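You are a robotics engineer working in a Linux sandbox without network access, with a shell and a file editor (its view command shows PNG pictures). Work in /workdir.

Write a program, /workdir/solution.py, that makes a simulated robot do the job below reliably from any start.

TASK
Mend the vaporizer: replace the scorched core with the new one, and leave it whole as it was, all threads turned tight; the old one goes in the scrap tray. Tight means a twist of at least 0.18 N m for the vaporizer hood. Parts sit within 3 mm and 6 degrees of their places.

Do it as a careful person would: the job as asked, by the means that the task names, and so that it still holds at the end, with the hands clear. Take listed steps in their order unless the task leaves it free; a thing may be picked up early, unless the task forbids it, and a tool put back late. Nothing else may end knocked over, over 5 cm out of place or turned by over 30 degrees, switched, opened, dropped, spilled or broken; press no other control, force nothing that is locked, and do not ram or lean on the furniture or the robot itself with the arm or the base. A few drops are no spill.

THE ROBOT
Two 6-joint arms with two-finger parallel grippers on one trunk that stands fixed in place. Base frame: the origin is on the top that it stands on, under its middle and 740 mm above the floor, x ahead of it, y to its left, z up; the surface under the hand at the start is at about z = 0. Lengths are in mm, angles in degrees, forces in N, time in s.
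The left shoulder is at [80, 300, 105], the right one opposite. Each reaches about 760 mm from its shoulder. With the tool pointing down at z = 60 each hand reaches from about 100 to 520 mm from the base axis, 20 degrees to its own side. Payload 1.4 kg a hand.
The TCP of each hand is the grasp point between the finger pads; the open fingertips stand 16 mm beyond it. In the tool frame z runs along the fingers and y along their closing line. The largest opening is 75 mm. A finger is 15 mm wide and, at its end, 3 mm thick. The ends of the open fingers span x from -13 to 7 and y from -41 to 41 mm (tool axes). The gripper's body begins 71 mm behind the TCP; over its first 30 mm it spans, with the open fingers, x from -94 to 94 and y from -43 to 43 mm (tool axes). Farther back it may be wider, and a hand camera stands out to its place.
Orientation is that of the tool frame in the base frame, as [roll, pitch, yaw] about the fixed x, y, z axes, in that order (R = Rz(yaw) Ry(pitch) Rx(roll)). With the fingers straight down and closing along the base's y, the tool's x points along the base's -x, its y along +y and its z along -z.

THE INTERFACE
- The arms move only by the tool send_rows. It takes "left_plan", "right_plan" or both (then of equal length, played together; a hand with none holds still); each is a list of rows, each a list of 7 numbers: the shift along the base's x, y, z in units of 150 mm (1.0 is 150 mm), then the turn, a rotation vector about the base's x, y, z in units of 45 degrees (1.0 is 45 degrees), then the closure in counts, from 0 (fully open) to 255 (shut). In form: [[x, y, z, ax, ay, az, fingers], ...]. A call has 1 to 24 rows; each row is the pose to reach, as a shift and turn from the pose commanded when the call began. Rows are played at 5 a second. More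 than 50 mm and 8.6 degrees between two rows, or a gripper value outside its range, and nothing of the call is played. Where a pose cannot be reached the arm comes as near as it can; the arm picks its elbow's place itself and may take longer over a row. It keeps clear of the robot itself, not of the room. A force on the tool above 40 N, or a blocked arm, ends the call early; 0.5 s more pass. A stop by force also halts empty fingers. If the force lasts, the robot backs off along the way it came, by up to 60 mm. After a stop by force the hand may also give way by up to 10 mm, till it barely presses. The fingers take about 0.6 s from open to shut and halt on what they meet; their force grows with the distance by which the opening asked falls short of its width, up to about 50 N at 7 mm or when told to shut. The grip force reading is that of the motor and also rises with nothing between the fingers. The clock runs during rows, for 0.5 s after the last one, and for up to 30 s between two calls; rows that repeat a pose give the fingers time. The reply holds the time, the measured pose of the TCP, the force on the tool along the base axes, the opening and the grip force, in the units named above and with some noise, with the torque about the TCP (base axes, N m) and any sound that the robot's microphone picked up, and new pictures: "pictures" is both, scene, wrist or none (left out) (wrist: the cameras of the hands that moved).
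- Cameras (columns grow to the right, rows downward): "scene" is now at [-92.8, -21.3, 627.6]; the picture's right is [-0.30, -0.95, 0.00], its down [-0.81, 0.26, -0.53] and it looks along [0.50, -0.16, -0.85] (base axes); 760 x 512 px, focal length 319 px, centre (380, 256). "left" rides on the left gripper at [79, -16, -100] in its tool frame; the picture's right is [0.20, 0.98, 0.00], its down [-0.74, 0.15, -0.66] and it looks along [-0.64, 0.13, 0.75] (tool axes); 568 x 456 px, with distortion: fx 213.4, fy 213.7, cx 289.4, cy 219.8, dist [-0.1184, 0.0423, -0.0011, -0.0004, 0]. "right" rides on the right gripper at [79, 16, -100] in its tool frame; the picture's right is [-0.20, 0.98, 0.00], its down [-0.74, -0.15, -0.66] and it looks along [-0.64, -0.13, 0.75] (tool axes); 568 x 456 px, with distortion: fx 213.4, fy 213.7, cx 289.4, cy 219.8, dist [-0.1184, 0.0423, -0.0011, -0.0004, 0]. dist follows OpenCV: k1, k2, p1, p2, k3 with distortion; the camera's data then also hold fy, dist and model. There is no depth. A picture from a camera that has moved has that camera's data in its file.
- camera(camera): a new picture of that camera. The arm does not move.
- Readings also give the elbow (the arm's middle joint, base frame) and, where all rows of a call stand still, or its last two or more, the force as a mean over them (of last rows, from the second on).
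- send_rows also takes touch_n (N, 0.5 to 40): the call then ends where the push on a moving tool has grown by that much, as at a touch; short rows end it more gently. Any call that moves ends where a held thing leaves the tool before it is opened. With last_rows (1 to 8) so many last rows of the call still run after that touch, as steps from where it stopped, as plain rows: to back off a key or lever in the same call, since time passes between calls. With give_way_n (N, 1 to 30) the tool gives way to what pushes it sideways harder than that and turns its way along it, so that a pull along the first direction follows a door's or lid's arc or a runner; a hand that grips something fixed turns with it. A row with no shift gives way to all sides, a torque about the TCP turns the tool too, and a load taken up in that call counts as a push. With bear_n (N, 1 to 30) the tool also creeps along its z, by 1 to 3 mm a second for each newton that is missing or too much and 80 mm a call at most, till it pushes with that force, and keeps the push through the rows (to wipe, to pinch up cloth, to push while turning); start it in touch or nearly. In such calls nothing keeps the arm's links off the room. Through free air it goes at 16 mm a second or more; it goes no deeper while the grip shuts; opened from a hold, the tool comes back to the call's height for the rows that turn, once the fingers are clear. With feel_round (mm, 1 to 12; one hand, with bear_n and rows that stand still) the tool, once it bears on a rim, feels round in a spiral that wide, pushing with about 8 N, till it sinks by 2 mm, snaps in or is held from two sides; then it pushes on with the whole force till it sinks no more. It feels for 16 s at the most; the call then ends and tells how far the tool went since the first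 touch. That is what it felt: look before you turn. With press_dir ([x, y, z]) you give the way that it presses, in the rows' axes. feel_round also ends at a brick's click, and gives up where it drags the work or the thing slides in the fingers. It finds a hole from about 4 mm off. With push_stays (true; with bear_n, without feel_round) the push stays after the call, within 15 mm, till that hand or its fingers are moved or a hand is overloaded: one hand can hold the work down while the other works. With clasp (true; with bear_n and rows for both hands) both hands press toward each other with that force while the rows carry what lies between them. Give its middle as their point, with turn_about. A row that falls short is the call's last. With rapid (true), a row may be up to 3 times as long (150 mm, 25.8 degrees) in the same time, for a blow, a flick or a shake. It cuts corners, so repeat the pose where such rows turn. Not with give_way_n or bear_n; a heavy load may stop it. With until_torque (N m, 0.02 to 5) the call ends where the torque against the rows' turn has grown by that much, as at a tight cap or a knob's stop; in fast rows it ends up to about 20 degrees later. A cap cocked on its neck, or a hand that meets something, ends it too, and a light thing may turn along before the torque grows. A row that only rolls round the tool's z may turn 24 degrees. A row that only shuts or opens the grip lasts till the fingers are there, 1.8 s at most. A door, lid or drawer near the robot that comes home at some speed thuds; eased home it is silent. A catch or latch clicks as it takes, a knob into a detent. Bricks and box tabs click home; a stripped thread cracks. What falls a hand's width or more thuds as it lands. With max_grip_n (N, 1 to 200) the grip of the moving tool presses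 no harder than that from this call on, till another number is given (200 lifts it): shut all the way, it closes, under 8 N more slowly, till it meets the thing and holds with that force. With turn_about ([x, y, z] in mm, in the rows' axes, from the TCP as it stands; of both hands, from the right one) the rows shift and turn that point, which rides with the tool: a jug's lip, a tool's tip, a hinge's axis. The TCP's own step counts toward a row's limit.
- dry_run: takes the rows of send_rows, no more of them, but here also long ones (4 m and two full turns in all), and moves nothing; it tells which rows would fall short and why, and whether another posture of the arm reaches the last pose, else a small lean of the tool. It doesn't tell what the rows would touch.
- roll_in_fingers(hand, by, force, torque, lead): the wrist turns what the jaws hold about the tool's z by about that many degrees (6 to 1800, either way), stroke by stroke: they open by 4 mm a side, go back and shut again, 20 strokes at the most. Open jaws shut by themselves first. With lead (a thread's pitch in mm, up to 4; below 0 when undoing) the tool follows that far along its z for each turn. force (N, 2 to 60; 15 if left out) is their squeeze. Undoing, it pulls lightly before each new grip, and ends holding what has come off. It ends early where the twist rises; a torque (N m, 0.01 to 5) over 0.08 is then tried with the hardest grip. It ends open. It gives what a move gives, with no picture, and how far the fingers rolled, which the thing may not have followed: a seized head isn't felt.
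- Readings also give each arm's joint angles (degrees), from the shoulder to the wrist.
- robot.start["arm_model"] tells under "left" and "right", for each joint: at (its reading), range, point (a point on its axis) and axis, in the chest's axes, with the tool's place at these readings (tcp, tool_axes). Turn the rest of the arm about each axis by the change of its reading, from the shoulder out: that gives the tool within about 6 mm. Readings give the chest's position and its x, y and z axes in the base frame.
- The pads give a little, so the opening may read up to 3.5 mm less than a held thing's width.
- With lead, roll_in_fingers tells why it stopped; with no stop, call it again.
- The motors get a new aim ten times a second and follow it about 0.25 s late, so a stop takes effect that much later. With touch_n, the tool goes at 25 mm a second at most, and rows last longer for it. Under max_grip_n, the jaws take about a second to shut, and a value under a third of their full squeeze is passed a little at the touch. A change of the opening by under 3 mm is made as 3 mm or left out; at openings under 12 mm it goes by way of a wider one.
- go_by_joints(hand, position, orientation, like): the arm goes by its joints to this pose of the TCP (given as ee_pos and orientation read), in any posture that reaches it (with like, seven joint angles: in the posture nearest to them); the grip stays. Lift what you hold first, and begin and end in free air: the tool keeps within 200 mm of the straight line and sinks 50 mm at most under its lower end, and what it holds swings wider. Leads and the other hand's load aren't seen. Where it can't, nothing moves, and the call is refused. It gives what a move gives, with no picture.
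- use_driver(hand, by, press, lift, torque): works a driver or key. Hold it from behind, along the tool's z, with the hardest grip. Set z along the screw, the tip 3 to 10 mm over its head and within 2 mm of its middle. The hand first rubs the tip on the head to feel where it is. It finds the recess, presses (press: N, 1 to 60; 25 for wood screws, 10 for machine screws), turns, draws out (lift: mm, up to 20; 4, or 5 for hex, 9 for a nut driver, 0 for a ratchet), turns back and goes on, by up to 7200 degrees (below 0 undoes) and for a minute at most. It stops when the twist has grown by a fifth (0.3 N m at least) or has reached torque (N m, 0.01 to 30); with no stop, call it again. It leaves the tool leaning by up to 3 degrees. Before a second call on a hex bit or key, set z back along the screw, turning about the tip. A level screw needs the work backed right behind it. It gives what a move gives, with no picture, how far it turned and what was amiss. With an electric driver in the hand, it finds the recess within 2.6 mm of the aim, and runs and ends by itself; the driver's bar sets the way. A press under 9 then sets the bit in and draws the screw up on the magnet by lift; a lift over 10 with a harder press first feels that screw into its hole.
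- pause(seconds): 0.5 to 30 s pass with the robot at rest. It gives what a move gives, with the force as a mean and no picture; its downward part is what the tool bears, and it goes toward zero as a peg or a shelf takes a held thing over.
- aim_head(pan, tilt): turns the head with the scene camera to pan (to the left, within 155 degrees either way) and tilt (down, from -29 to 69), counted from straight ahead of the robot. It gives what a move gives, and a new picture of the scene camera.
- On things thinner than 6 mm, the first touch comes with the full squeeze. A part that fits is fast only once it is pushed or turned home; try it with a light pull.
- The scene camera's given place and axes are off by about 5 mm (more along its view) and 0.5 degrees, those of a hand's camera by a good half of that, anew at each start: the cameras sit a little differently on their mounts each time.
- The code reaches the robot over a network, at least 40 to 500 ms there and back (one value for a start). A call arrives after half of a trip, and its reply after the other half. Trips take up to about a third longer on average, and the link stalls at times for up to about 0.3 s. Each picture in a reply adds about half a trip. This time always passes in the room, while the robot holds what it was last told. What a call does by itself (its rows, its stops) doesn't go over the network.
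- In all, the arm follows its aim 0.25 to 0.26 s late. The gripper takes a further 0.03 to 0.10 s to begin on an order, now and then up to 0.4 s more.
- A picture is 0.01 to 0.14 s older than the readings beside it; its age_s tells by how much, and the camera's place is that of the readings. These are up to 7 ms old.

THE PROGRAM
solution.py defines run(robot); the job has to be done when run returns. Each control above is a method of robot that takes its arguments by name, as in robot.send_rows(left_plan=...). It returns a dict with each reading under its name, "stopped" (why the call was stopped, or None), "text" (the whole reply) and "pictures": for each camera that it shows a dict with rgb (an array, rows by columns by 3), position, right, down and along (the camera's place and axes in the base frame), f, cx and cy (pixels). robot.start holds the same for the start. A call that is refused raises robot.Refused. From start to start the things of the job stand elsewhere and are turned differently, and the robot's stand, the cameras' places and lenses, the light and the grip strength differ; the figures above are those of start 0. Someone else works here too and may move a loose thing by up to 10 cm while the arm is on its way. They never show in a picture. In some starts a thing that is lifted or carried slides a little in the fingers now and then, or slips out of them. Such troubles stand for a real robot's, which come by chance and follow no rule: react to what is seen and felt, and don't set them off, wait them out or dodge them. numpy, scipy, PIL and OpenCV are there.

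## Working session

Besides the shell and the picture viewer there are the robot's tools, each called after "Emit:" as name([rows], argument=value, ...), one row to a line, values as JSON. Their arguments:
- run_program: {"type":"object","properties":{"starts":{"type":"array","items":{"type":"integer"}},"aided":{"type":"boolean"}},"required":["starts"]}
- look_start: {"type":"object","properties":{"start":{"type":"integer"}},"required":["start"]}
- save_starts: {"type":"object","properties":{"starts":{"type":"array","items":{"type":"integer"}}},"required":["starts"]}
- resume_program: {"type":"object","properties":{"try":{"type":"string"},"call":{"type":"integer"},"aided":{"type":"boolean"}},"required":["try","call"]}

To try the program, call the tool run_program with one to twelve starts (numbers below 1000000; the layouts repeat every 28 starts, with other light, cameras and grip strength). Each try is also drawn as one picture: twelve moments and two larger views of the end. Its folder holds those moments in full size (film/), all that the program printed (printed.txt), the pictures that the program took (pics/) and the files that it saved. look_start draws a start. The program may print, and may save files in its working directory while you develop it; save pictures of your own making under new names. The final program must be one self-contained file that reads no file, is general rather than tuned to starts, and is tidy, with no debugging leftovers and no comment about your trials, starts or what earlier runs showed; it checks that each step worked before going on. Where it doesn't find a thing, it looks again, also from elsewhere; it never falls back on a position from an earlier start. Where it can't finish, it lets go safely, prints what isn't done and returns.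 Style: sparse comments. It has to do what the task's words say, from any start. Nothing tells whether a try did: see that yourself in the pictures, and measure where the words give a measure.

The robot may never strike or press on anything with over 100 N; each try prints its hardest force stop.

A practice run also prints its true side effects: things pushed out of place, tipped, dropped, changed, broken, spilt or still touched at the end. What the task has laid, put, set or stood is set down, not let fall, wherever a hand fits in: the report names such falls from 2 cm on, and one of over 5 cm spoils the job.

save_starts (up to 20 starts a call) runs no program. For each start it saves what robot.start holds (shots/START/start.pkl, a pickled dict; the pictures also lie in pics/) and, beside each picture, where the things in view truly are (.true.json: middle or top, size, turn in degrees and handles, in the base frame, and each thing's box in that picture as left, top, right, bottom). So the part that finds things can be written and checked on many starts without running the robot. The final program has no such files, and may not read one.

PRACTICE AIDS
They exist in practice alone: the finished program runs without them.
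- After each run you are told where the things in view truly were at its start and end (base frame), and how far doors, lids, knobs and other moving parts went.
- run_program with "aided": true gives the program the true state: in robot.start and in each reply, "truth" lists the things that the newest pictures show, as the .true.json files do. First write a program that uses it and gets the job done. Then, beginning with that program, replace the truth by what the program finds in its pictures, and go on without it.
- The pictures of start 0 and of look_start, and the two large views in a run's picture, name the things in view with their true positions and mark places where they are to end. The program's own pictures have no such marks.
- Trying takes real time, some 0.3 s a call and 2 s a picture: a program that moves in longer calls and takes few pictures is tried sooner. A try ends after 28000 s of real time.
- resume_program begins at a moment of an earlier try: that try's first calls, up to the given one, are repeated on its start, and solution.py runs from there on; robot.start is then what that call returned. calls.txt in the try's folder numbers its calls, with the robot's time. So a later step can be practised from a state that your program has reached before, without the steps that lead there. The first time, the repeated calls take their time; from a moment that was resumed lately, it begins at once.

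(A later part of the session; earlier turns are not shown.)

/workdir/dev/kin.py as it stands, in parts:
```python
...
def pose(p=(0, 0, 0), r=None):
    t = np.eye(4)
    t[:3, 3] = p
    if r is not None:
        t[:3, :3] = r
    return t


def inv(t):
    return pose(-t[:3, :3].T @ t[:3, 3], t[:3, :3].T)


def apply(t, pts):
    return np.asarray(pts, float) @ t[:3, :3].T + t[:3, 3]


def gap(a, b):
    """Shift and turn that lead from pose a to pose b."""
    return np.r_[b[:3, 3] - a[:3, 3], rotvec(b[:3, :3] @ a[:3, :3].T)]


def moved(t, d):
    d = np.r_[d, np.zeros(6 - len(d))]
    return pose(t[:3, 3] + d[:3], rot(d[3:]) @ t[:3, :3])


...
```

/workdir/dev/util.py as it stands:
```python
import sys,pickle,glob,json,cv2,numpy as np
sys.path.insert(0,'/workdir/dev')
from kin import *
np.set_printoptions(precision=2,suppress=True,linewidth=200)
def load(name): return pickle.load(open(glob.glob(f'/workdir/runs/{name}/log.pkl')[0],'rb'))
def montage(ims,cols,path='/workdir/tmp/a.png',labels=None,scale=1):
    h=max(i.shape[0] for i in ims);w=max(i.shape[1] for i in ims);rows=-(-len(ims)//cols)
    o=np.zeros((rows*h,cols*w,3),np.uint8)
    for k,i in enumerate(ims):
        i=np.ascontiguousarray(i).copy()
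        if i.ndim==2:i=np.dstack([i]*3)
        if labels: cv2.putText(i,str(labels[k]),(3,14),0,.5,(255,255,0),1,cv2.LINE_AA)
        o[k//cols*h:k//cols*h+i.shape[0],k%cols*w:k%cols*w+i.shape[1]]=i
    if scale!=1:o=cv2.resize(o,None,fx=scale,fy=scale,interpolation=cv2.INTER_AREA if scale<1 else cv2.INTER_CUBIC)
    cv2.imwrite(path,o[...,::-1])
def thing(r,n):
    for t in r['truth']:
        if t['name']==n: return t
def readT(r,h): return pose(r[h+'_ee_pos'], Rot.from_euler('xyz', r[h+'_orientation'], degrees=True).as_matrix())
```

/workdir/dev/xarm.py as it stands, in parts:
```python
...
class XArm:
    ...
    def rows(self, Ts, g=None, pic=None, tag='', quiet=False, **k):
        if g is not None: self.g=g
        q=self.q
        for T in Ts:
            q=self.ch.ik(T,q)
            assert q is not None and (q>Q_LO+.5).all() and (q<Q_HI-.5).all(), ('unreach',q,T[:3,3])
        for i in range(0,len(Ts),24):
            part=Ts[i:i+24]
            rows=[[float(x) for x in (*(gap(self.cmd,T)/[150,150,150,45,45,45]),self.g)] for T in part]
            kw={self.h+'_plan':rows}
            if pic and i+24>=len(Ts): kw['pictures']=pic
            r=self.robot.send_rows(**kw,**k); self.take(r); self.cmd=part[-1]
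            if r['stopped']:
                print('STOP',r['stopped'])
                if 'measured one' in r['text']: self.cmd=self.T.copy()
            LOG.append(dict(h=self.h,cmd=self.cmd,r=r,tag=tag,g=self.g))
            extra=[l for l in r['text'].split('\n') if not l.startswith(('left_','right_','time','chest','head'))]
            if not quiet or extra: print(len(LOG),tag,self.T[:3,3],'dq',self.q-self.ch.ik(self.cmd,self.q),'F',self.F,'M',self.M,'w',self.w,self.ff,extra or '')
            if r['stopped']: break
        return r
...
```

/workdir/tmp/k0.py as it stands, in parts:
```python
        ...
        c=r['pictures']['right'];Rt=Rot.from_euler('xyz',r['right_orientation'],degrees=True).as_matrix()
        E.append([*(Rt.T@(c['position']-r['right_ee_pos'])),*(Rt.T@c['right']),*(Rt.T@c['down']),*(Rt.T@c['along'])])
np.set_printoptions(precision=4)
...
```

View /workdir/tmp/a.png

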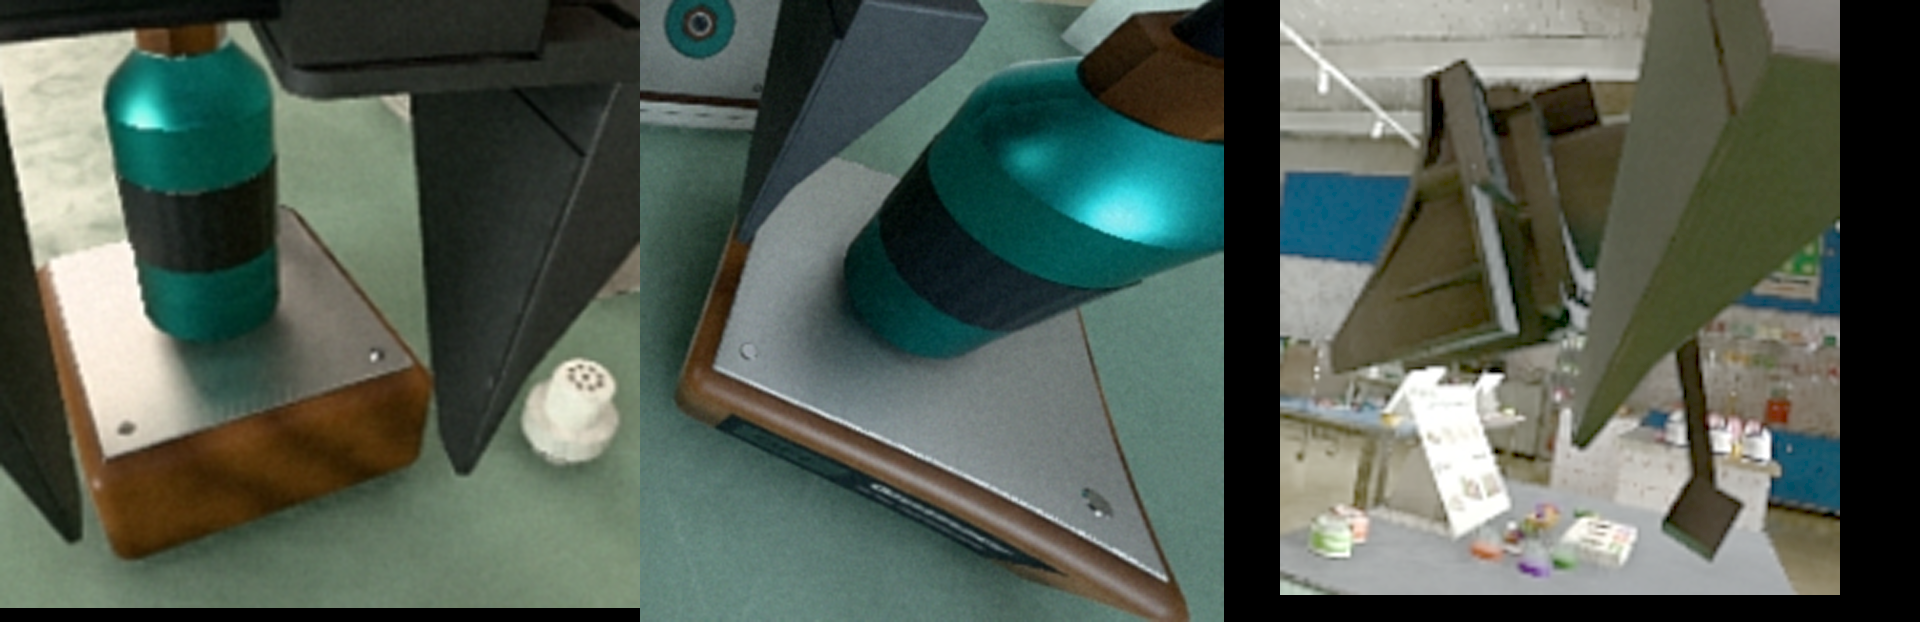

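```bash
cd /workdir; cat > dev/vis.py <<'EOF'
import cv2
from scipy.spatial import ConvexHull
from kin import *  #DEV

# Typical colours of the surfaces, and how much their brightness varies (log units).
COLOURS = {
    'table': (112, 138, 115, .35), 'wood': (85, 52, 25, .5), 'plate': (150, 150, 146, .6),
    'teal': (10, 85, 78, .6), 'black': (36, 38, 38, .5), 'ceramic': (195, 192, 180, .35),
    'steel': (110, 112, 110, .7), 'red': (170, 60, 35, .4), 'gold': (140, 112, 45, .6),
    'scorch': (70, 55, 42, .6), 'tray': (150, 35, 28, .4), 'hand': (42, 43, 44, .6), 'blind': (42, 43, 44, .6),
}
STUFF = {name: i for i, name in enumerate(COLOURS)}


def tone(rgb):
    """Log brightness and two log colour ratios."""
    x = np.log(np.asarray(rgb, np.float32) + 20)
    return np.stack([x.mean(-1), x[..., 0] - x[..., 1], x[..., 2] - x[..., 1]], -1)


TONES = tone([c[:3] for c in COLOURS.values()])
SHEEN = np.array([c[3] for c in COLOURS.values()])


def unit(v):
    return v / (np.linalg.norm(v, axis=-1, keepdims=True) + 1e-12)


class Lathe:
    """A solid of revolution: (radius, height, surface up to the next point) round its section."""

    def __init__(self, *profile):
        self.rz = np.array([p[:2] for p in profile], float)
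        self.stuff = np.array([STUFF[p[2]] for p in profile[:-1]])
        self.radius, self.height = self.rz.max(0)

    def hit(self, o, d):
        (r0, z0), (r1, z1) = self.rz[:-1].T[:, :, None], self.rz[1:].T[:, :, None]
        dd, od, oo = (d[:, :2] ** 2).sum(1), d[:, :2] @ o[:2], o[:2] @ o[:2]
        with np.errstate(all='ignore'):
            t = (z0 - o[2]) / d[:, 2]
            r = np.sqrt(oo + 2 * od * t + dd * t * t)
            best = np.where((z0 == z1) & ((r - r0) * (r - r1) <= 0) & (t > 0), t, np.inf)
            k = (r1 - r0) / (z1 - z0)
            u, v = r0 + k * (o[2] - z0), k * d[:, 2]
            a, b = dd - v * v, od - u * v
            root = np.sqrt(b * b - a * (oo - u * u))
            for t in ((-b - root) / a, (-b + root) / a):
                z = o[2] + t * d[:, 2]
                best = np.where(((z - z0) * (z - z1) < 0) & (t > 0) & (t < best), t, best)
        face = best.argmin(0)
        return best.min(0), face, self.stuff[face]

    def outline(self, eye, step):
        pts, tans = [], []
        for r, z in np.unique(self.rz[self.rz[:, 0] > 1], axis=0):
            a = np.linspace(0, 2 * np.pi, max(8, int(2 * np.pi * r / step)), endpoint=False)
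            pts.append(np.c_[r * np.cos(a), r * np.sin(a), z + 0 * a])
            tans.append(np.c_[-np.sin(a), np.cos(a), 0 * a])
        far, toward = np.hypot(*eye[:2]) + 1e-6, np.arctan2(eye[1], eye[0])
        for (r0, z0), (r1, z1) in zip(self.rz, self.rz[1:]):
            c = 2 if z0 == z1 else (r0 + (r1 - r0) / (z1 - z0) * (eye[2] - z0)) / far
            if abs(c) < 1:
                n = int(np.hypot(r1 - r0, z1 - z0) / step) + 1
                for a in toward + np.arccos(c) * np.array([1, -1]):
                    p, q = (np.array([r * np.cos(a), r * np.sin(a), z]) for r, z in ((r0, z0), (r1, z1)))
                    pts.append(p + np.outer((np.arange(n) + .5) / n, q - p))
                    tans.append(np.tile(unit(q - p), (n, 1)))
        return np.vstack(pts), np.vstack(tans)


class Convex:
    def __init__(self, corners, stuff):
        self.hull, self.stuff = ConvexHull(corners), STUFF[stuff]
        self.planes = self.hull.equations

    def hit(self, o, d):
        slope = self.planes[:, :3] @ d.T
        with np.errstate(all='ignore'):
            t = -(self.planes[:, :3] @ o + self.planes[:, 3])[:, None] / slope
        enter, leave = np.where(slope < 0, t, -np.inf).max(0), np.where(slope >= 0, t, np.inf).min(0)
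        return np.where((enter < leave) & (enter > 0), enter, np.inf), np.zeros(len(d), int), np.full(len(d), self.stuff)

    def edges(self, eye):
        front = self.planes[:, :3] @ eye + self.planes[:, 3] > 0
        return [self.hull.points[np.delete(self.hull.simplices[i], k)]
                for i, k in zip(*np.nonzero(front[:, None] & ~front[self.hull.neighbors]))]

    def outline(self, eye, step):
        pts, tans = [np.zeros((0, 3))], [np.zeros((0, 3))]
        for p, q in self.edges(eye):
            n = int(np.linalg.norm(q - p) / step / 1.5) + 1
            pts.append(p + np.outer((np.arange(n) + .5) / n, q - p))
            tans.append(np.tile(unit(q - p), (n, 1)))
        return np.vstack(pts), np.vstack(tans)


class Slab(Convex):
    """A box about the z axis whose edges are rounded."""

    def __init__(self, half_x, half_y, low, high, bevel, stuff):
        self.middle, self.bevel, self.stuff = np.array([0, 0, (low + high) / 2]), bevel, STUFF[stuff]
        self.half = np.array([half_x, half_y, (high - low) / 2]) - bevel
        n = np.mgrid[-2:3, -2:3, -2:3].reshape(3, -1).T
        n = unit(n[(np.abs(n).max(1) == 2) & (np.abs(n).min(1) != 1)].astype(float))
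        self.planes = np.c_[n, -(np.abs(n) @ self.half + bevel + n @ self.middle)]

    def edges(self, eye):
        out = []
        for k in range(3):
            across = [i for i in range(3) if i != k]
            for sign in np.array([[1, 1], [1, -1], [-1, 1], [-1, -1]]):
                corner = self.middle[across] + sign * self.half[across]
                v = eye[across] - corner
                for way in (1, -1):
                    a = np.arctan2(v[1], v[0]) + way * np.arccos(min(1, self.bevel / np.hypot(*v)))
                    n = np.array([np.cos(a), np.sin(a)])
                    if (n * sign >= 0).all():
                        ends = np.zeros((2, 3))
                        ends[:, across] = corner + self.bevel * n
                        ends[:, k] = self.middle[k] + self.half[k] * np.array([-1, 1])
                        out.append(ends)
        return out


class Picture:
    def __init__(self, data):
        self.rgb = np.asarray(data['rgb'], np.float32)
        self.f = np.array([data['f'], data.get('fy', data['f'])])
        self.c = np.array([data['cx'], data['cy']]) - .5
        self.dist = np.asarray(data.get('dist', np.zeros(5)), float)
        axes = Rot.from_matrix(np.c_[data['right'], data['down'], data['along']]).as_matrix()
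        self.pose = pose(data['position'], axes)
        self.size = np.array(self.rgb.shape[1::-1])

    def bend(self, xy):
        k1, k2, p1, p2, k3 = self.dist
        x, y = xy[..., 0], xy[..., 1]
        r = x * x + y * y
        skew = np.stack([2 * p1 * x * y + p2 * (r + 2 * x * x), p1 * (r + 2 * y * y) + 2 * p2 * x * y], -1)
        return (1 + r * (k1 + r * (k2 + r * k3)))[..., None], skew

    def project(self, pts):
        p = apply(inv(self.pose), pts)
        xy = np.clip(p[..., :2] / np.maximum(p[..., 2:], 1e-3), -20, 20)
        gain, skew = self.bend(xy)
        return (xy * gain + skew) * self.f + self.c

    def rays(self, uv):
        xy = seen = (np.asarray(uv, float) - self.c) / self.f
        for _ in range(10):
            gain, skew = self.bend(xy)
            xy = (seen - skew) / gain
        return unit(np.concatenate([xy, np.ones_like(xy[..., :1])], -1)) @ self.pose[:3, :3].T

    def on_level(self, uv, z):
        d, eye = self.rays(uv), self.pose[:3, 3]
        return eye + d * (z - eye[2]) / np.minimum(d[..., 2:], -1e-3)

    def inside(self, uv, margin=3):
        return ((uv > margin) & (uv < self.size - 1 - margin)).all(-1)

    def sample(self, uv, image=None):
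        uv = np.asarray(uv, np.float32)
        return cv2.remap(self.rgb if image is None else image, uv[..., 0], uv[..., 1], cv2.INTER_CUBIC,
                         borderMode=cv2.BORDER_REPLICATE)

    def cast(self, uv, bodies):
        """Distance, body, face and surface that each pixel should show."""
        d, eye = self.rays(uv), self.pose[:3, 3]
        depth, which = np.full(len(d), 1e5), np.full(len(d), -1)
        face, stuff = np.zeros(len(d), int), np.full(len(d), STUFF['table'])
        for i, (shape, t) in enumerate(bodies):
            far, f, s = shape.hit(apply(inv(t), eye), d @ t[:3, :3])
            near = far < depth
            depth[near], which[near], face[near], stuff[near] = far[near], i, f[near], s[near]
        return depth, which, face, stuff

    def contour(self, bodies, others, spacing=2.5):
        """Visible edge points of the bodies: place, pixel, normal and the surfaces on both sides."""
        eye, pts, tans = self.pose[:3, 3], [], []
        for shape, t in bodies:
            p, d = shape.outline(apply(inv(t), eye), spacing * np.linalg.norm(t[:3, 3] - eye) / self.f[0])
            pts.append(apply(t, p))
            tans.append(d @ t[:3, :3].T)
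        pts, tans = np.vstack(pts), np.vstack(tans)
        uv = self.project(pts)
        keep = self.inside(uv)
        pts, tans, uv = pts[keep], tans[keep], uv[keep]
        normal = unit(self.project(pts + .05 * tans) - uv)[:, ::-1] * [1, -1]
        depth, which, face, stuff = (x.reshape(2, -1) for x in
                                     self.cast(np.vstack([uv - 1.2 * normal, uv + 1.2 * normal]), bodies + others))
        keep = (which[0] != which[1]) | (face[0] != face[1])
        keep &= (stuff != STUFF['blind']).all(0) & ((which < len(bodies)) | (stuff != STUFF['hand'])).all(0)
        keep[keep] = self.cast(uv[keep], bodies + others)[0] > np.linalg.norm(pts[keep] - eye, axis=1) - 2.5
        return pts[keep], uv[keep], normal[keep], stuff.T[keep]

    def edge_profiles(self, uv, normal, stuff, reach):
        """Along each normal, in half pixels: edge strength, and how well the colours beside it suit."""
        s = np.arange(-2 * reach - 4, 2 * reach + 5) / 2
        line = uv[:, None] + s[:, None] * normal[:, None]
        side = (normal[:, ::-1] * [1, -1])[:, None]
        rgb = (self.sample(line - side) + self.sample(line) + self.sample(line + side)).clip(0, 765) / 3
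        step = np.linalg.norm(rgb[:, 6:-2] + rgb[:, 5:-3] - rgb[:, 3:-5] - rgb[:, 2:-6], axis=2) / 3
        t = tone(rgb)
        seen = t[:, 8:] - t[:, :-8]
        want = (TONES[stuff[:, 1]] - TONES[stuff[:, 0]])[:, None]
        scale = np.c_[np.hypot(*SHEEN[stuff].T), np.full((len(uv), 2), .13)][:, None]
        seen, want = seen / scale, want / scale
        power = (want ** 2).sum(2)
        share = ((seen * want).sum(2) / (power + 1e-6)).clip(.6, 1.5)
        miss = ((seen - share[..., None] * want) ** 2).sum(2) / (1 + .03 * power)
        return step, np.exp(-miss / 2), 3 + .03 * rgb[:, 4:-4].mean(2)

    def fit(self, bodies, others, pivot, spread, search=True):
        """Moves the bodies as one until their edges lie on those of the picture.

        spread: how far they may be off, as shifts and turns about the pivot (six numbers, or a 6 x k matrix).
        Gives the motion, the share of the edges that were found and the information about the six numbers.
        """
        basis = np.asarray(spread, float)
        basis = np.diag(basis)[:, basis > 0] if basis.ndim == 1 else basis
        x, rng = np.zeros(basis.shape[1]), np.random.default_rng(0)
        motion, found, info = np.eye(4), 0., np.zeros((6, 6))
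        for wide in ((1., .25, 0, 0) if search else (0, 0)):
            pts, uv, normal, stuff = self.contour([(s, motion @ t) for s, t in bodies], others, 3.5 if wide else 2.5)
            if len(pts) < 12:
                return motion, 0., np.zeros((6, 6))
            shift = np.stack([((self.project(pts + .01 * e) - uv) * normal).sum(1) / .01 for e in np.eye(3)], 1)
            full = np.c_[shift, np.radians(np.cross(pts - apply(motion, pivot), shift))]
            jac = full @ basis
            reach = int(min(60, 4 + 3 * wide * np.linalg.norm(jac, axis=1).max()))
            step, suits, floor = self.edge_profiles(uv, normal, stuff, reach)
            peak = np.zeros_like(step, bool)
            peak[:, 1:-1] = (step[:, 1:-1] >= step[:, :-2]) & (step[:, 1:-1] > step[:, 2:])
            merit = peak * suits * step ** 2 / (step ** 2 + floor ** 2)
            merit *= np.sqrt(step / (cv2.dilate(step, np.ones((1, 13))) + 1e-6))
            dx = best_shift(merit, jac, x, wide, rng) if wide else np.zeros_like(x)
            row, col = np.nonzero(merit > .03)
            a, b, c = step[row, col - 1], step[row, col], step[row, col + 1]
            at, worth = (col + .5 * (a - c) / (a - 2 * b + c)) / 2 - reach, merit[row, col]
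            for width in (1.3, 1., .8, .7, .6, .6):
                off = at - jac[row] @ dx
                w = worth * np.exp(-.5 * (off / width) ** 2)
                total = np.bincount(row, w, len(pts))
                w = w / (total[row] + .15) * EDGE_WEIGHT
                h = (jac[row].T * w) @ jac[row]
                dx = dx + np.linalg.solve(h + np.eye(len(x)), jac[row].T @ (w * off) - x - dx)
            x = x + dx
            motion = moved(pose(pivot), basis @ x) @ pose(-np.asarray(pivot))
            plain = np.where(stuff[:, 0] != stuff[:, 1], 1, .2)
            found, info = (total > .2) @ plain / plain.sum(), (full[row].T * w) @ full[row]
        self.last = pts[row], normal[row], uv[row] + normal[row] * at[:, None], w, stuff[row]  #DEV
        return motion, found, info


EDGE_WEIGHT = .5


def best_shift(merit, jac, x, wide, rng):
    """Random search, from coarse to fine, for the motion that puts most edge points on an edge."""
    rows, middle = np.arange(len(jac))[:, None], merit.shape[1] // 2
    pixels = np.sqrt((jac ** 2).sum(1).mean())
    seeds, radius = np.zeros((1, len(x))), 1.3 * wide
    while True:
        width = max(.8, .22 * radius * pixels)
        half = int(4 * width) + 1
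        padded = np.pad(merit, ((0, 0), (half, half)))
        soft = np.max([padded[:, i:i + merit.shape[1]] * np.exp(-.5 * ((i - half) / 2 / width) ** 2)
                       for i in range(2 * half + 1)], 0)
        soft[:, [0, -1]] = 0
        tries = np.vstack([seeds, seeds[rng.integers(len(seeds), size=250 * len(x))]
                           + radius * rng.standard_normal((250 * len(x), len(x)))])
        cols = np.rint(2 * jac @ tries.T + middle).astype(int).clip(0, merit.shape[1] - 1)
        score = soft[rows, cols].mean(0) - .004 * ((x + tries) ** 2).sum(1)
        seeds = tries[np.argsort(-score)[:20]]
        if radius * pixels < 1.2:
            return seeds[0]
        radius *= .55
EOF
cat > dev/shapes.py <<'EOF'
from vis import *  #DEV
BLOCK = Slab(70, 65, 2, 60, 7, 'wood')
PLATE = Slab(62, 57, 60, 62, .3, 'plate')
HOOD = Lathe((26, 0, 'teal'), (26, 25, 'black'), (27, 26, 'black'), (27, 55, 'black'), (26, 56, 'teal'), (26, 78, 'teal'), (13, 96, 'teal'), (0, 96))
FINGER = np.array([[-4, 0, 16], [4, 0, 16], [-4, 3, 16], [4, 3, 16], [-75, 0, -60], [-75, 30, -66], [-5, 0, -66], [0, 35, -55]], float)
FINGERS = [Convex(FINGER * [1, s, 1], 'hand') for s in (1, -1)]
PALM = Convex([[x, y, z] for x in (-80, -12) for y in (-75, 75) for z in (-58, -220)], 'blind')
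def hand_bodies(tool, width):
    return [(f, tool @ pose([0, s * width / 2, 0])) for f, s in zip(FINGERS, (1, -1))] + [(PALM, tool)]
EOF
cat >> dev/util.py <<'EOF'
def overlay(pic,bodies,others=[],k=2,box=None,gamma=1):
    im=cv2.resize((255*(pic.rgb.clip(0,255)/255)**gamma).astype(np.uint8),None,fx=k,fy=k,interpolation=cv2.INTER_CUBIC)
    if bodies:
      pts,uv,n,st=pic.contour(bodies,others)
      for u in (uv+.5)*k-.5: cv2.circle(im,(int(u[0]*16),int(u[1]*16)),10,(255,0,255),-1,cv2.LINE_AA,4)
    if box is not None:
        c,h=box; c=pic.project(np.array(c,float)) if len(c)==3 else c
        im=cv2.getRectSubPix(im,(int(2*h*k),int(2*h*k)),(float(c[0]*k),float(c[1]*k)))
    return im[::-1,::-1] if pic.dist.any() else im
EOF
python3 - <<'EOF'
import sys;sys.path.insert(0,'dev')
from util import *
from shapes import *
s,L=load('004_start8')
ims=[]
for i in (58,60,62,64):
    r=L[i]['r'];p=Picture(r['pictures']['right']);print(r['right_width'])
    im=overlay(p,[],k=2,gamma=.5)[::-1,::-1].copy()
    for x in range(100,500,20):
        cv2.line(im,(2*x,340),(2*x,346),(255,255,0)); 
        if x%40==0: cv2.putText(im,str(x),(2*x-12,358),0,.4,(255,0,0))
        for y in range(180,440,20): cv2.circle(im,(2*x,2*y),1,(255,255,0),-1)
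    for y in range(180,440,20): cv2.putText(im,str(y),(250,2*y+4),0,.4,(255,0,0))
    ims.append(im[336:880,250:980])
montage(ims,2)
EOF
```

```text
75.0
51.0
27.9
0.0
```

View /workdir/tmp/a.png

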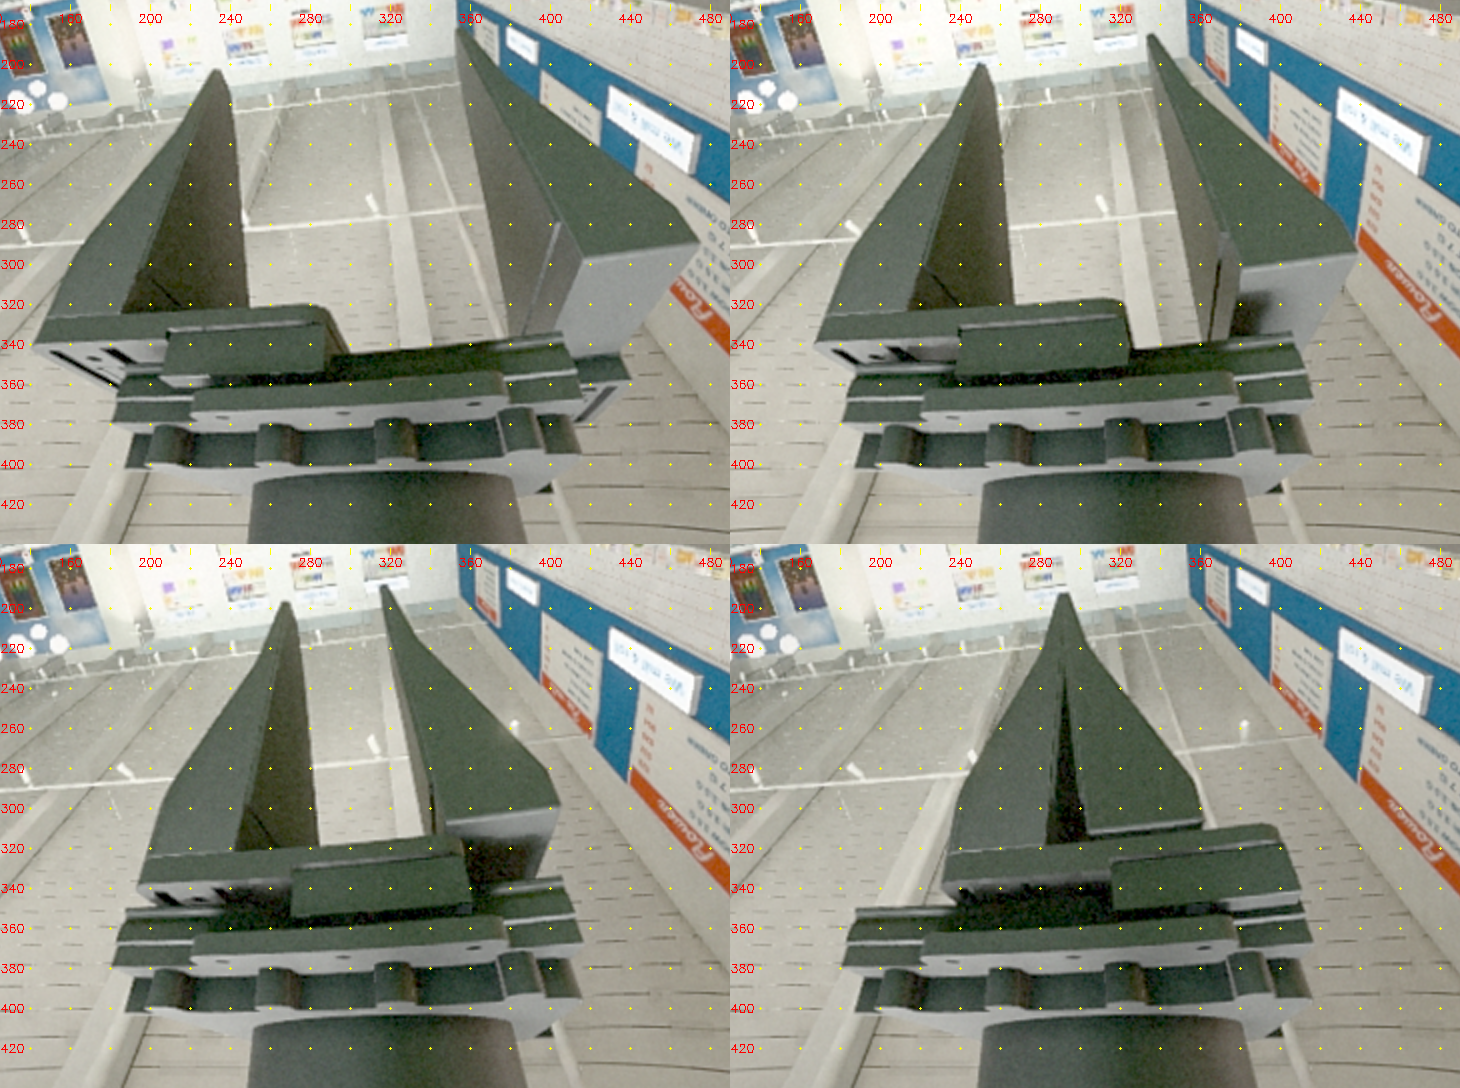

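```bash
cd /workdir; python3 - <<'EOF'
import sys;sys.path.insert(0,'dev')
from util import *
from shapes import *
from scipy.optimize import least_squares
s,L=load('004_start8')
r=L[58]['r'];p=Picture(r['pictures']['right']);p.pose=inv(readT(r,'right'))@p.pose
W=np.array([75,51,27.9,0]);off=np.array([[0,0],[730,0],[0,544],[730,544]])
F={'+tip':(1,[(461,29),(1152,34),(385,585),(1067,593)]),'+outer':(1,[(700,245),(1358,251),(560,804),(1202,817)]),'+knee':(1,[(672,203),(1338,213),(547,768),(1199,781)]),'+inner':(1,[(585,257),(1242,266),(447,820),(1088,830)]),
'+pad':(1,[(560,222),(1224,232),(432,786),(1072,797)]),
'-tip':(-1,[(217,69),(982,64),(286,602),(1061,593)]),'-knee':(-1,[(87,247),(850,238),(177,776),(963,767)]),'-sl':(-1,[(34,343),(815,342),(136,885),(943,882)]),'-sr':(-1,[(325,308),(1122,300),(462,838),(1275,825)]),'-pad':(-1,[(143,272),(925,263),(248,800),(1055,795)])}
for k,(sg,uv) in F.items():
    uv=(np.array(uv)-off)/2+[125,168]
    o=least_squares(lambda x:(p.project(x+np.outer(W/2*sg,[0,1,0]))-uv).ravel(),[0,0,-20.]);print(k,o.x,np.abs(o.fun).max().round(1))
def ony(uv,y): d=p.rays(np.array(uv)/2+[125,168]);e=p.pose[:3,3];return e+d*(y-e[1])/d[1]
print('back edge',[ony(u,-37.5) for u in((222,72),(230,90),(240,190),(249,305))],'front',[ony(u,-37.5) for u in((215,80),(185,165),(143,272))])
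def onx(uv,x): d=p.rays(np.array(uv)/2+[125,168]);e=p.pose[:3,3];return e+d*(x-e[0])/d[0]
print('rail',[onx(u,-30) for u in((114,420),(582,398),(128,478),(575,455))],onx((420,348),-65))
EOF
```

```text
+tip [5.6  5.34 8.9 ] 0.8
+outer [  6.89  27.55 -66.37] 1.6
+knee [  4.51  28.92 -57.58] 1.4
+inner [  8.21   8.28 -66.81] 2.1
+pad [ 10.12   6.37 -61.18] 3.2
-tip [ 5.13  2.85 10.07] 0.4
-knee [  5.38 -18.43 -50.21] 3.8
-sl [  6.04 -18.74 -73.07] 1.9
-sr [  5.18  38.88 -68.78] 0.7
-pad [  8.02   1.7  -59.55] 2.0
back edge [array([ -2.25, -37.5 ,  19.27]), array([-10.44, -37.5 ,  19.07]), array([-33.47, -37.5 ,  -8.54]), array([-55.2 , -37.5 , -40.26])] front [array([  0.27, -37.5 ,  11.58]), array([  1.69, -37.5 , -26.68]), array([  4.75, -37.5 , -58.65])]
rail [array([-30.  , -58.47, -78.34]), array([-30.  ,  48.21, -78.85]), array([-30.  , -50.55, -89.24]), array([-30.  ,  43.13, -87.89])] [-65.    16.41 -54.67]
```

```bash
cd /workdir; cat > dev/bundle.py <<'EOF'
from util import *
from vis import *
from scipy.spatial import cKDTree
from multiprocessing import Pool
def dense(pic,bodies):
    eye=pic.pose[:3,3];P=[];D=[]
    for sh,t in bodies:
        p,d=sh.outline(apply(inv(t),eye),.7);P.append(apply(t,p));D.append(d@t[:3,:3].T)
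    return np.vstack(P),np.vstack(D)
def foot(P,D,pts):
    i=cKDTree(P).query(pts)[1]; return P[i]+D[i]*((pts-P[i])*D[i]).sum(1)[:,None]
G={}
def one(a):
    k,th,T,search=a; it=G['items'][k]; make=G['make']; pic=it['pic']
    B=lambda th:[(s,T@t) for s,t in make(th,it)]
    pic.last=None
    m,found,info=pic.fit(B(th),it['others'],apply(T,it['pivot']),it['spread'] if search else np.array(it['spread'])*.3,search)
    if pic.last is None: return T,0,0,0,0
    T=m@T; pts,n,uv,w,st=pic.last
    p0=foot(*dense(pic,B(th)),pts); u0=pic.project(p0); r=((uv-u0)*n).sum(1)
    sh=np.stack([((pic.project(p0+.01*e)-u0)*n).sum(1)/.01 for e in np.eye(3)],1)
    Jp=np.c_[sh,np.radians(np.cross(p0-apply(T,it['pivot']),sh))]*it['spread']
    J=np.stack([((pic.project(foot(*dense(pic,B(th+.05*e)),p0))-u0)*n).sum(1)/.05 for e in np.eye(len(th))],1).clip(-8,8)
    x=gap(it['T0']@pose(it['pivot']),T@pose(it['pivot']))/np.maximum(it['spread'],1e-6)*(np.array(it['spread'])>0)
    A=(Jp.T*w)@Jp+np.eye(6);C=(J.T*w)@Jp;gp=Jp.T@(w*r)-x
    H=(J.T*w)@J-C@np.linalg.solve(A,C.T); g=J.T@(w*r)-C@np.linalg.solve(A,gp)
    return T,found,H,g,(np.sqrt((w*r*r).sum()/w.sum()),A,C,gp)
def bundle(items,make,th,sig,iters=6,minfound=.35,nsearch=2):
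    th=np.array(th,float);th0=th.copy();G.update(items=items,make=make);sig=np.ones(len(th))*sig
    for it in items: it.setdefault('T',it['T0'])
    with Pool(2) as pool:
      for k in range(iters):
        out=pool.map(one,[(i,th,it['T0'] if k<nsearch else it['T'],k<nsearch) for i,it in enumerate(items)])
        H=np.diag(1/sig**2);g=(th0-th)/sig**2
        for it,o in zip(items,out):
            it['T'],it['found']=o[:2]
            if o[1]>minfound: H=H+o[2];g=g+o[3]
        d=np.linalg.solve(H,g);th=th+d
        for it,o in zip(items,out):
            if o[1]>minfound:
                _,A,C,gp=o[4]; it['T']=moved(it['T']@pose(it['pivot']),np.linalg.solve(A,gp-C.T@d)*it['spread'])@pose(-np.array(it['pivot'],float))
        if k in(0,iters-2,iters-1): print(k,'found',np.percentile([o[1] for o in out],[0,10,50,90]),'rms',np.median([o[4][0] for o in out if o[1]>0]).round(2),th,flush=True)
    print('sd',np.sqrt(np.diag(np.linalg.inv(H))))
    return th
EOF
cat > tmp/f_hand.py <<'EOF'
import os;os.environ['OMP_NUM_THREADS']='1';os.environ['OPENBLAS_NUM_THREADS']='1'
import sys;sys.path.insert(0,'dev')
from bundle import *
cv2.setNumThreads(0)
def box(x,y,z,s): return Convex([[a,b,c] for a in x for b in y for c in z],s)
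def make(t,it):
    w=it['w'];m=it['m'];out=[]
    tip=np.array([[6,0,t[0]],[6,t[1],t[0]],[-7,0,t[2]],[-7,2,t[2]],[t[3],0,-60],[6,0,-60],[6,t[4],-60],[-50,6,-60]])
    main=np.array([[6,1,t[5]],[-8,1,t[5]],[6,t[6],t[7]],[6,t[8],t[9]],[6,3,t[9]],[-45,t[6],-68],[-45,3,-68]])
    for s in(1,-1):
        for v in(tip,main): out.append((Convex(v*[1,s,1],'hand'),pose([0,s*w/2,0])))
    out.append((Lathe((t[10],-200,'hand'),(t[10],-100)),pose([-44,0,0])))
    return out
items=[]
def add(r,h,name):
    p=Picture(r['pictures'][h]);p.pose=inv(readT(r,h))@p.pose;m=1 if h=='right' else -1;w=r[h+'_width']
    others=[(box((-30,7),(-m*25,m*38),(-62,-85),'blind'),pose([0,-m*w/2,0])),(box((-85,-20),(-70,70),(-58,-100),'blind'),pose())]
    items.append(dict(pic=p,others=others,T0=pose(),pivot=p.pose[:3,3],spread=[2.5,2.5,2.5,.4,.4,.4],w=w,m=m,name=name,h=h))
for n in range(24):
    for h in('left','right'): add(pickle.load(open(f'shots/{n}/start.pkl','rb')),h,n)
for n in(0,8,20):
    s,L=load(f'004_start{n}')
    for i in(58,60,62,64): add(L[i]['r'],'right',n)
th=bundle(items,make,[10,2.5,16,-60,14,2,24,-56,24,-66,28.5],5,iters=7,minfound=.3,nsearch=3)
for it in items[::3]+items[-12:]: print(it['name'],it['h'],it['w'],round(it['found'],2),gap(pose(it['pivot']),it['T']@pose(it['pivot'])),it['T'][:3,3])
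montage([overlay(it['pic'],[(s,it['T']@t) for s,t in make(th,it)],it['others'],gamma=.6)[:600,150:950] for it in (items[-8],items[4])],2)
EOF
time python3 tmp/f_hand.py
```

```text
0 found [0.1  0.17 0.38 0.58] rms 0.51 [ 10.5    2.71  15.91 -59.05  14.06   1.67  24.13 -55.87  24.05 -66.04  28.43]
5 found [0.07 0.18 0.42 0.63] rms 0.45 [ 12.32   2.51  14.66 -57.93  14.35   0.79  24.35 -55.96  24.16 -66.11  28.12]
6 found [0.08 0.19 0.42 0.63] rms 0.44 [ 12.31   2.49  14.64 -57.94  14.4    0.85  24.35 -56.02  24.17 -66.12  28.12]
sd [0.08 0.07 0.28 0.3  0.07 0.17 0.08 0.18 0.12 0.14 0.08]
0 left 75.0 0.46 [ 4.2   1.35  3.1   0.1   0.22 -0.05] [4.6  1.23 3.43]
1 right 74.9 0.41 [ 4.96 -1.86 -0.77  0.06 -0.09 -0.06] [ 4.78 -1.88 -0.91]
3 left 75.0 0.33 [ 5.55 -2.   -1.28 -0.02  0.09  0.12] [ 5.68 -2.14 -1.15]
4 right 75.0 0.69 [ 1.08  2.64 -3.43 -0.28 -0.21 -0.12] [ 0.69  3.29 -3.63]
6 left 75.1 0.22 [-0.68 -0.99 -0.31 -0.06  0.02  0.14] [-0.68 -1.09 -0.3 ]
7 right 75.1 0.7 [-2.04  1.72  1.77 -0.18  0.13 -0.3 ] [-1.91  2.45  1.99]
9 left 75.0 0.4 [-0.24 -0.25  2.5   0.08 -0.01  0.06] [-0.27 -0.48  2.51]
10 right 75.0 0.33 [ 2.57  3.79  0.38 -0.24 -0.06 -0.15] [2.41 4.42 0.36]
12 left 75.0 0.36 [-0.51 -0.22 -0.57 -0.32 -0.02  0.21] [-0.6   0.05 -0.68]
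13 right 74.9 0.42 [ 0.66 -1.9  -0.87  0.24  0.04 -0.16] [ 0.68 -2.09 -0.88]
15 left 74.9 0.42 [ 3.67 -1.21 -0.63 -0.05  0.17  0.18] [ 3.93 -1.37 -0.4 ]
16 right 75.1 0.41 [ 0.25  0.82 -1.9  -0.14  0.04 -0.16] [ 0.26  1.3  -1.81]
18 left 74.9 0.1 [-2.06 -4.77 -0.86  0.34 -0.14  0.14] [-2.34 -5.57 -0.97]
19 right 75.1 0.47 [ 1.72 -2.72 -0.91  0.17 -0.22 -0.09] [ 1.32 -2.9  -1.26]
21 left 75.0 0.48 [-0.65  1.96  1.82 -0.05 -0.07  0.  ] [-0.77  2.05  1.72]
22 right 75.0 0.62 [-0.86  0.72  1.18  0.35  0.04 -0.33] [-0.89  0.56  1.13]
0 right 75.0 0.21 [-2.56  2.78  0.94  0.51  0.09 -0.58] [-2.57  2.67  0.91]
0 right 0.0 0.12 [ 4.77  1.28  2.75  0.07  0.31 -0.1 ] [5.27 1.29 3.14]
8 right 27.9 0.23 [ 0.18  0.65 -0.31  0.3  -0.1   0.09] [ 0.04 -0.   -0.53]
20 right 51.1 0.32 [ 0.88 -6.88  1.08  0.58  0.13 -0.  ] [ 1.11 -7.9   1.08]
0 right 75.0 0.21 [-2.56  2.78  0.94  0.51  0.09 -0.58] [-2.57  2.67  0.91]
0 right 51.0 0.31 [ 0.04 -5.75 -2.5   0.55 -0.05  0.01] [-0.05 -6.71 -2.74]
0 right 28.0 0.08 [-1.99 -0.33  0.12 -0.26 -0.29  0.02] [-2.48  0.1  -0.2 ]
0 right 0.0 0.12 [ 4.77  1.28  2.75  0.07  0.31 -0.1 ] [5.27 1.29 3.14]
8 right 75.0 0.19 [ 1.26 -2.86 -1.58  0.39  0.23  0.33] [ 1.77 -3.98 -1.39]
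8 right 51.0 0.28 [ 1.74 -3.17 -1.04 -0.05 -0.19  0.14] [ 1.46 -3.27 -1.28]
8 right 27.9 0.23 [ 0.18  0.65 -0.31  0.3  -0.1   0.09] [ 0.04 -0.   -0.53]
8 right 0.0 0.23 [-2.01 -3.3  -0.33  0.32 -0.09  0.09] [-2.14 -3.97 -0.55]
20 right 74.9 0.15 [-8.96 -0.5  -1.63  0.22 -0.15 -0.21] [-9.28 -0.59 -1.9 ]
20 right 51.1 0.32 [ 0.88 -6.88  1.08  0.58  0.13 -0.  ] [ 1.11 -7.9   1.08]
20 right 28.0 0.19 [-0.96 -6.41 -0.69 -0.06 -0.11  0.14] [-1.11 -6.49 -0.83]
20 right 0.0 0.26 [ 1.63 -7.63  0.16  0.17 -0.04  0.37] [ 1.68 -8.43  0.06]
real	0m10.035s
user	0m17.396s
sys	0m0.477s
```

View /workdir/tmp/a.png

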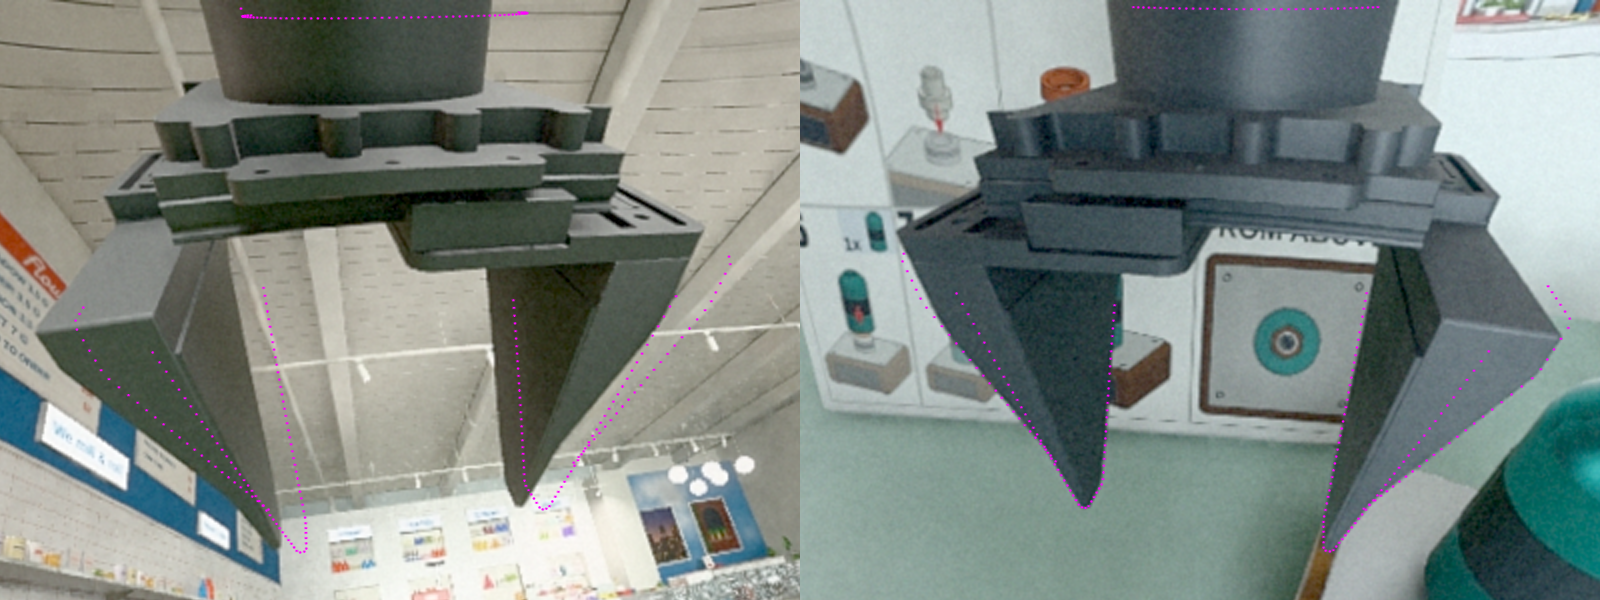

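```bash
cd /workdir; python3 - <<'EOF'
s=open('dev/vis.py').read()
i=s.index("# Typical colours");j=s.index("STUFF =")
s=s[:i]+"""# Typical colours of the surfaces, and how much their brightness and hue vary (log units).
COLOURS = {
    'table': (112, 138, 115, .35, .09), 'wood': (85, 52, 25, .5, .09), 'plate': (150, 150, 146, .6, .09),
    'teal': (10, 85, 78, .6, .09), 'black': (36, 38, 38, .5, .09), 'ceramic': (195, 192, 180, .35, .09),
    'steel': (110, 112, 110, .7, .09), 'red': (170, 60, 35, .4, .09), 'gold': (140, 112, 45, .6, .09),
    'scorch': (70, 55, 42, .6, .09), 'tray': (150, 35, 28, .4, .09), 'hand': (42, 43, 44, .4, .09),
    'blind': (42, 43, 44, .6, .09), 'room': (140, 150, 140, .3, .3),
}
"""+s[j:]
s=s.replace("SHEEN = np.array([c[3] for c in COLOURS.values()])","VARIES = np.array([(c[3], c[4], c[4]) for c in COLOURS.values()])")
s=s.replace("scale = np.c_[np.hypot(*SHEEN[stuff].T), np.full((len(uv), 2), .13)][:, None]","scale = np.hypot(VARIES[stuff[:, 0]], VARIES[stuff[:, 1]])[:, None]")
s=s.replace("np.full(len(d), STUFF['table'])","np.full(len(d), STUFF[self.ground])")
s=s.replace("        self.size = np.array(self.rgb.shape[1::-1])\n","        self.size = np.array(self.rgb.shape[1::-1])\n        self.ground = 'table'\n")
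s=s.replace("        keep[keep] =","        keep &= (stuff != STUFF['hand']).any(0)\n        keep[keep] =")
open('dev/vis.py','w').write(s)
s=open('tmp/f_hand.py').read()
s=s.replace("m=1 if h==","p.ground='room';m=1 if h==").replace("(-58,-100)","(-58,-90)").replace("(t[10],-100))","(t[10],-85))").replace("(-62,-85),'blind'),pose([0,-m*w/2,0]))","(-62,-85),'blind'),pose([0,-m*w/2,0])),(box((-60,7),(0,m*30),(-67,-75),'blind'),pose([0,m*w/2,0]))")
s=s.replace("items[::3]+items[-12:]","items[-12:]")
s+="\nfor h in('left','right'): print(h,np.mean([it['T'][:3,3] for it in items[:48] if it['h']==h],0),np.std([it['T'][:3,3] for it in items[:48] if it['h']==h],0))\n"
open('tmp/f_hand.py','w').write(s)
EOF
python3 tmp/f_hand.py
```

```text
0 found [0.54 0.71 0.79 0.84] rms 0.48 [ 10.79   2.44  15.33 -59.68  14.7    1.3   23.88 -55.61  23.98 -66.28  28.36]
5 found [0.6  0.78 0.85 0.9 ] rms 0.37 [ 12.6    2.04  13.85 -59.15  16.1    0.81  24.43 -56.16  24.31 -66.6   28.13]
6 found [0.6  0.78 0.85 0.9 ] rms 0.37 [ 12.62   2.05  13.8  -59.17  16.12   0.83  24.45 -56.18  24.3  -66.63  28.13]
sd [0.08 0.07 0.24 0.28 0.12 0.04 0.07 0.09 0.11 0.17 0.03]
0 right 75.0 0.82 [ 4.26  1.15 -0.73 -0.07  0.03 -0.31] [ 4.22  1.69 -0.67]
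0 right 51.0 0.8 [ 4.41  1.66 -0.91 -0.02 -0.02 -0.1 ] [ 4.34  1.82 -0.93]
0 right 28.0 0.86 [ 4.41  2.79 -1.33  0.16  0.1   0.48] [ 4.72  1.85 -1.25]
0 right 0.0 0.91 [ 3.49  1.27 -0.49  0.03 -0.27 -0.13] [ 2.99  1.41 -0.86]
8 right 75.0 0.85 [ 0.4   2.86 -2.38 -0.06 -0.1  -0.32] [ 0.12  3.41 -2.5 ]
8 right 51.0 0.85 [ 0.54  3.19 -2.66  0.   -0.12 -0.2 ] [ 0.27  3.46 -2.82]
8 right 27.9 0.88 [ 1.02  3.97 -3.28  0.06 -0.08  0.13] [ 0.91  3.7  -3.41]
8 right 0.0 0.96 [-0.25  3.2  -2.6  -0.06 -0.36 -0.12] [-0.91  3.46 -3.07]
20 right 74.9 0.81 [ 1.    1.21  0.33 -0.24 -0.04 -0.31] [0.84 2.06 0.34]
20 right 51.1 0.87 [ 1.03  1.55  0.14 -0.28 -0.04 -0.12] [0.92 2.2  0.16]
20 right 28.0 0.9 [ 1.17  2.52 -0.37 -0.1   0.06  0.32] [ 1.37  2.26 -0.26]
20 right 0.0 0.9 [ 0.87  1.75 -1.   -0.16 -0.25  0.01] [ 0.43  2.01 -1.3 ]
left [ 2.25  0.4  -0.11] [2.61 1.49 2.06]
right [0.41 1.   0.59] [2.46 1.89 2.33]
```

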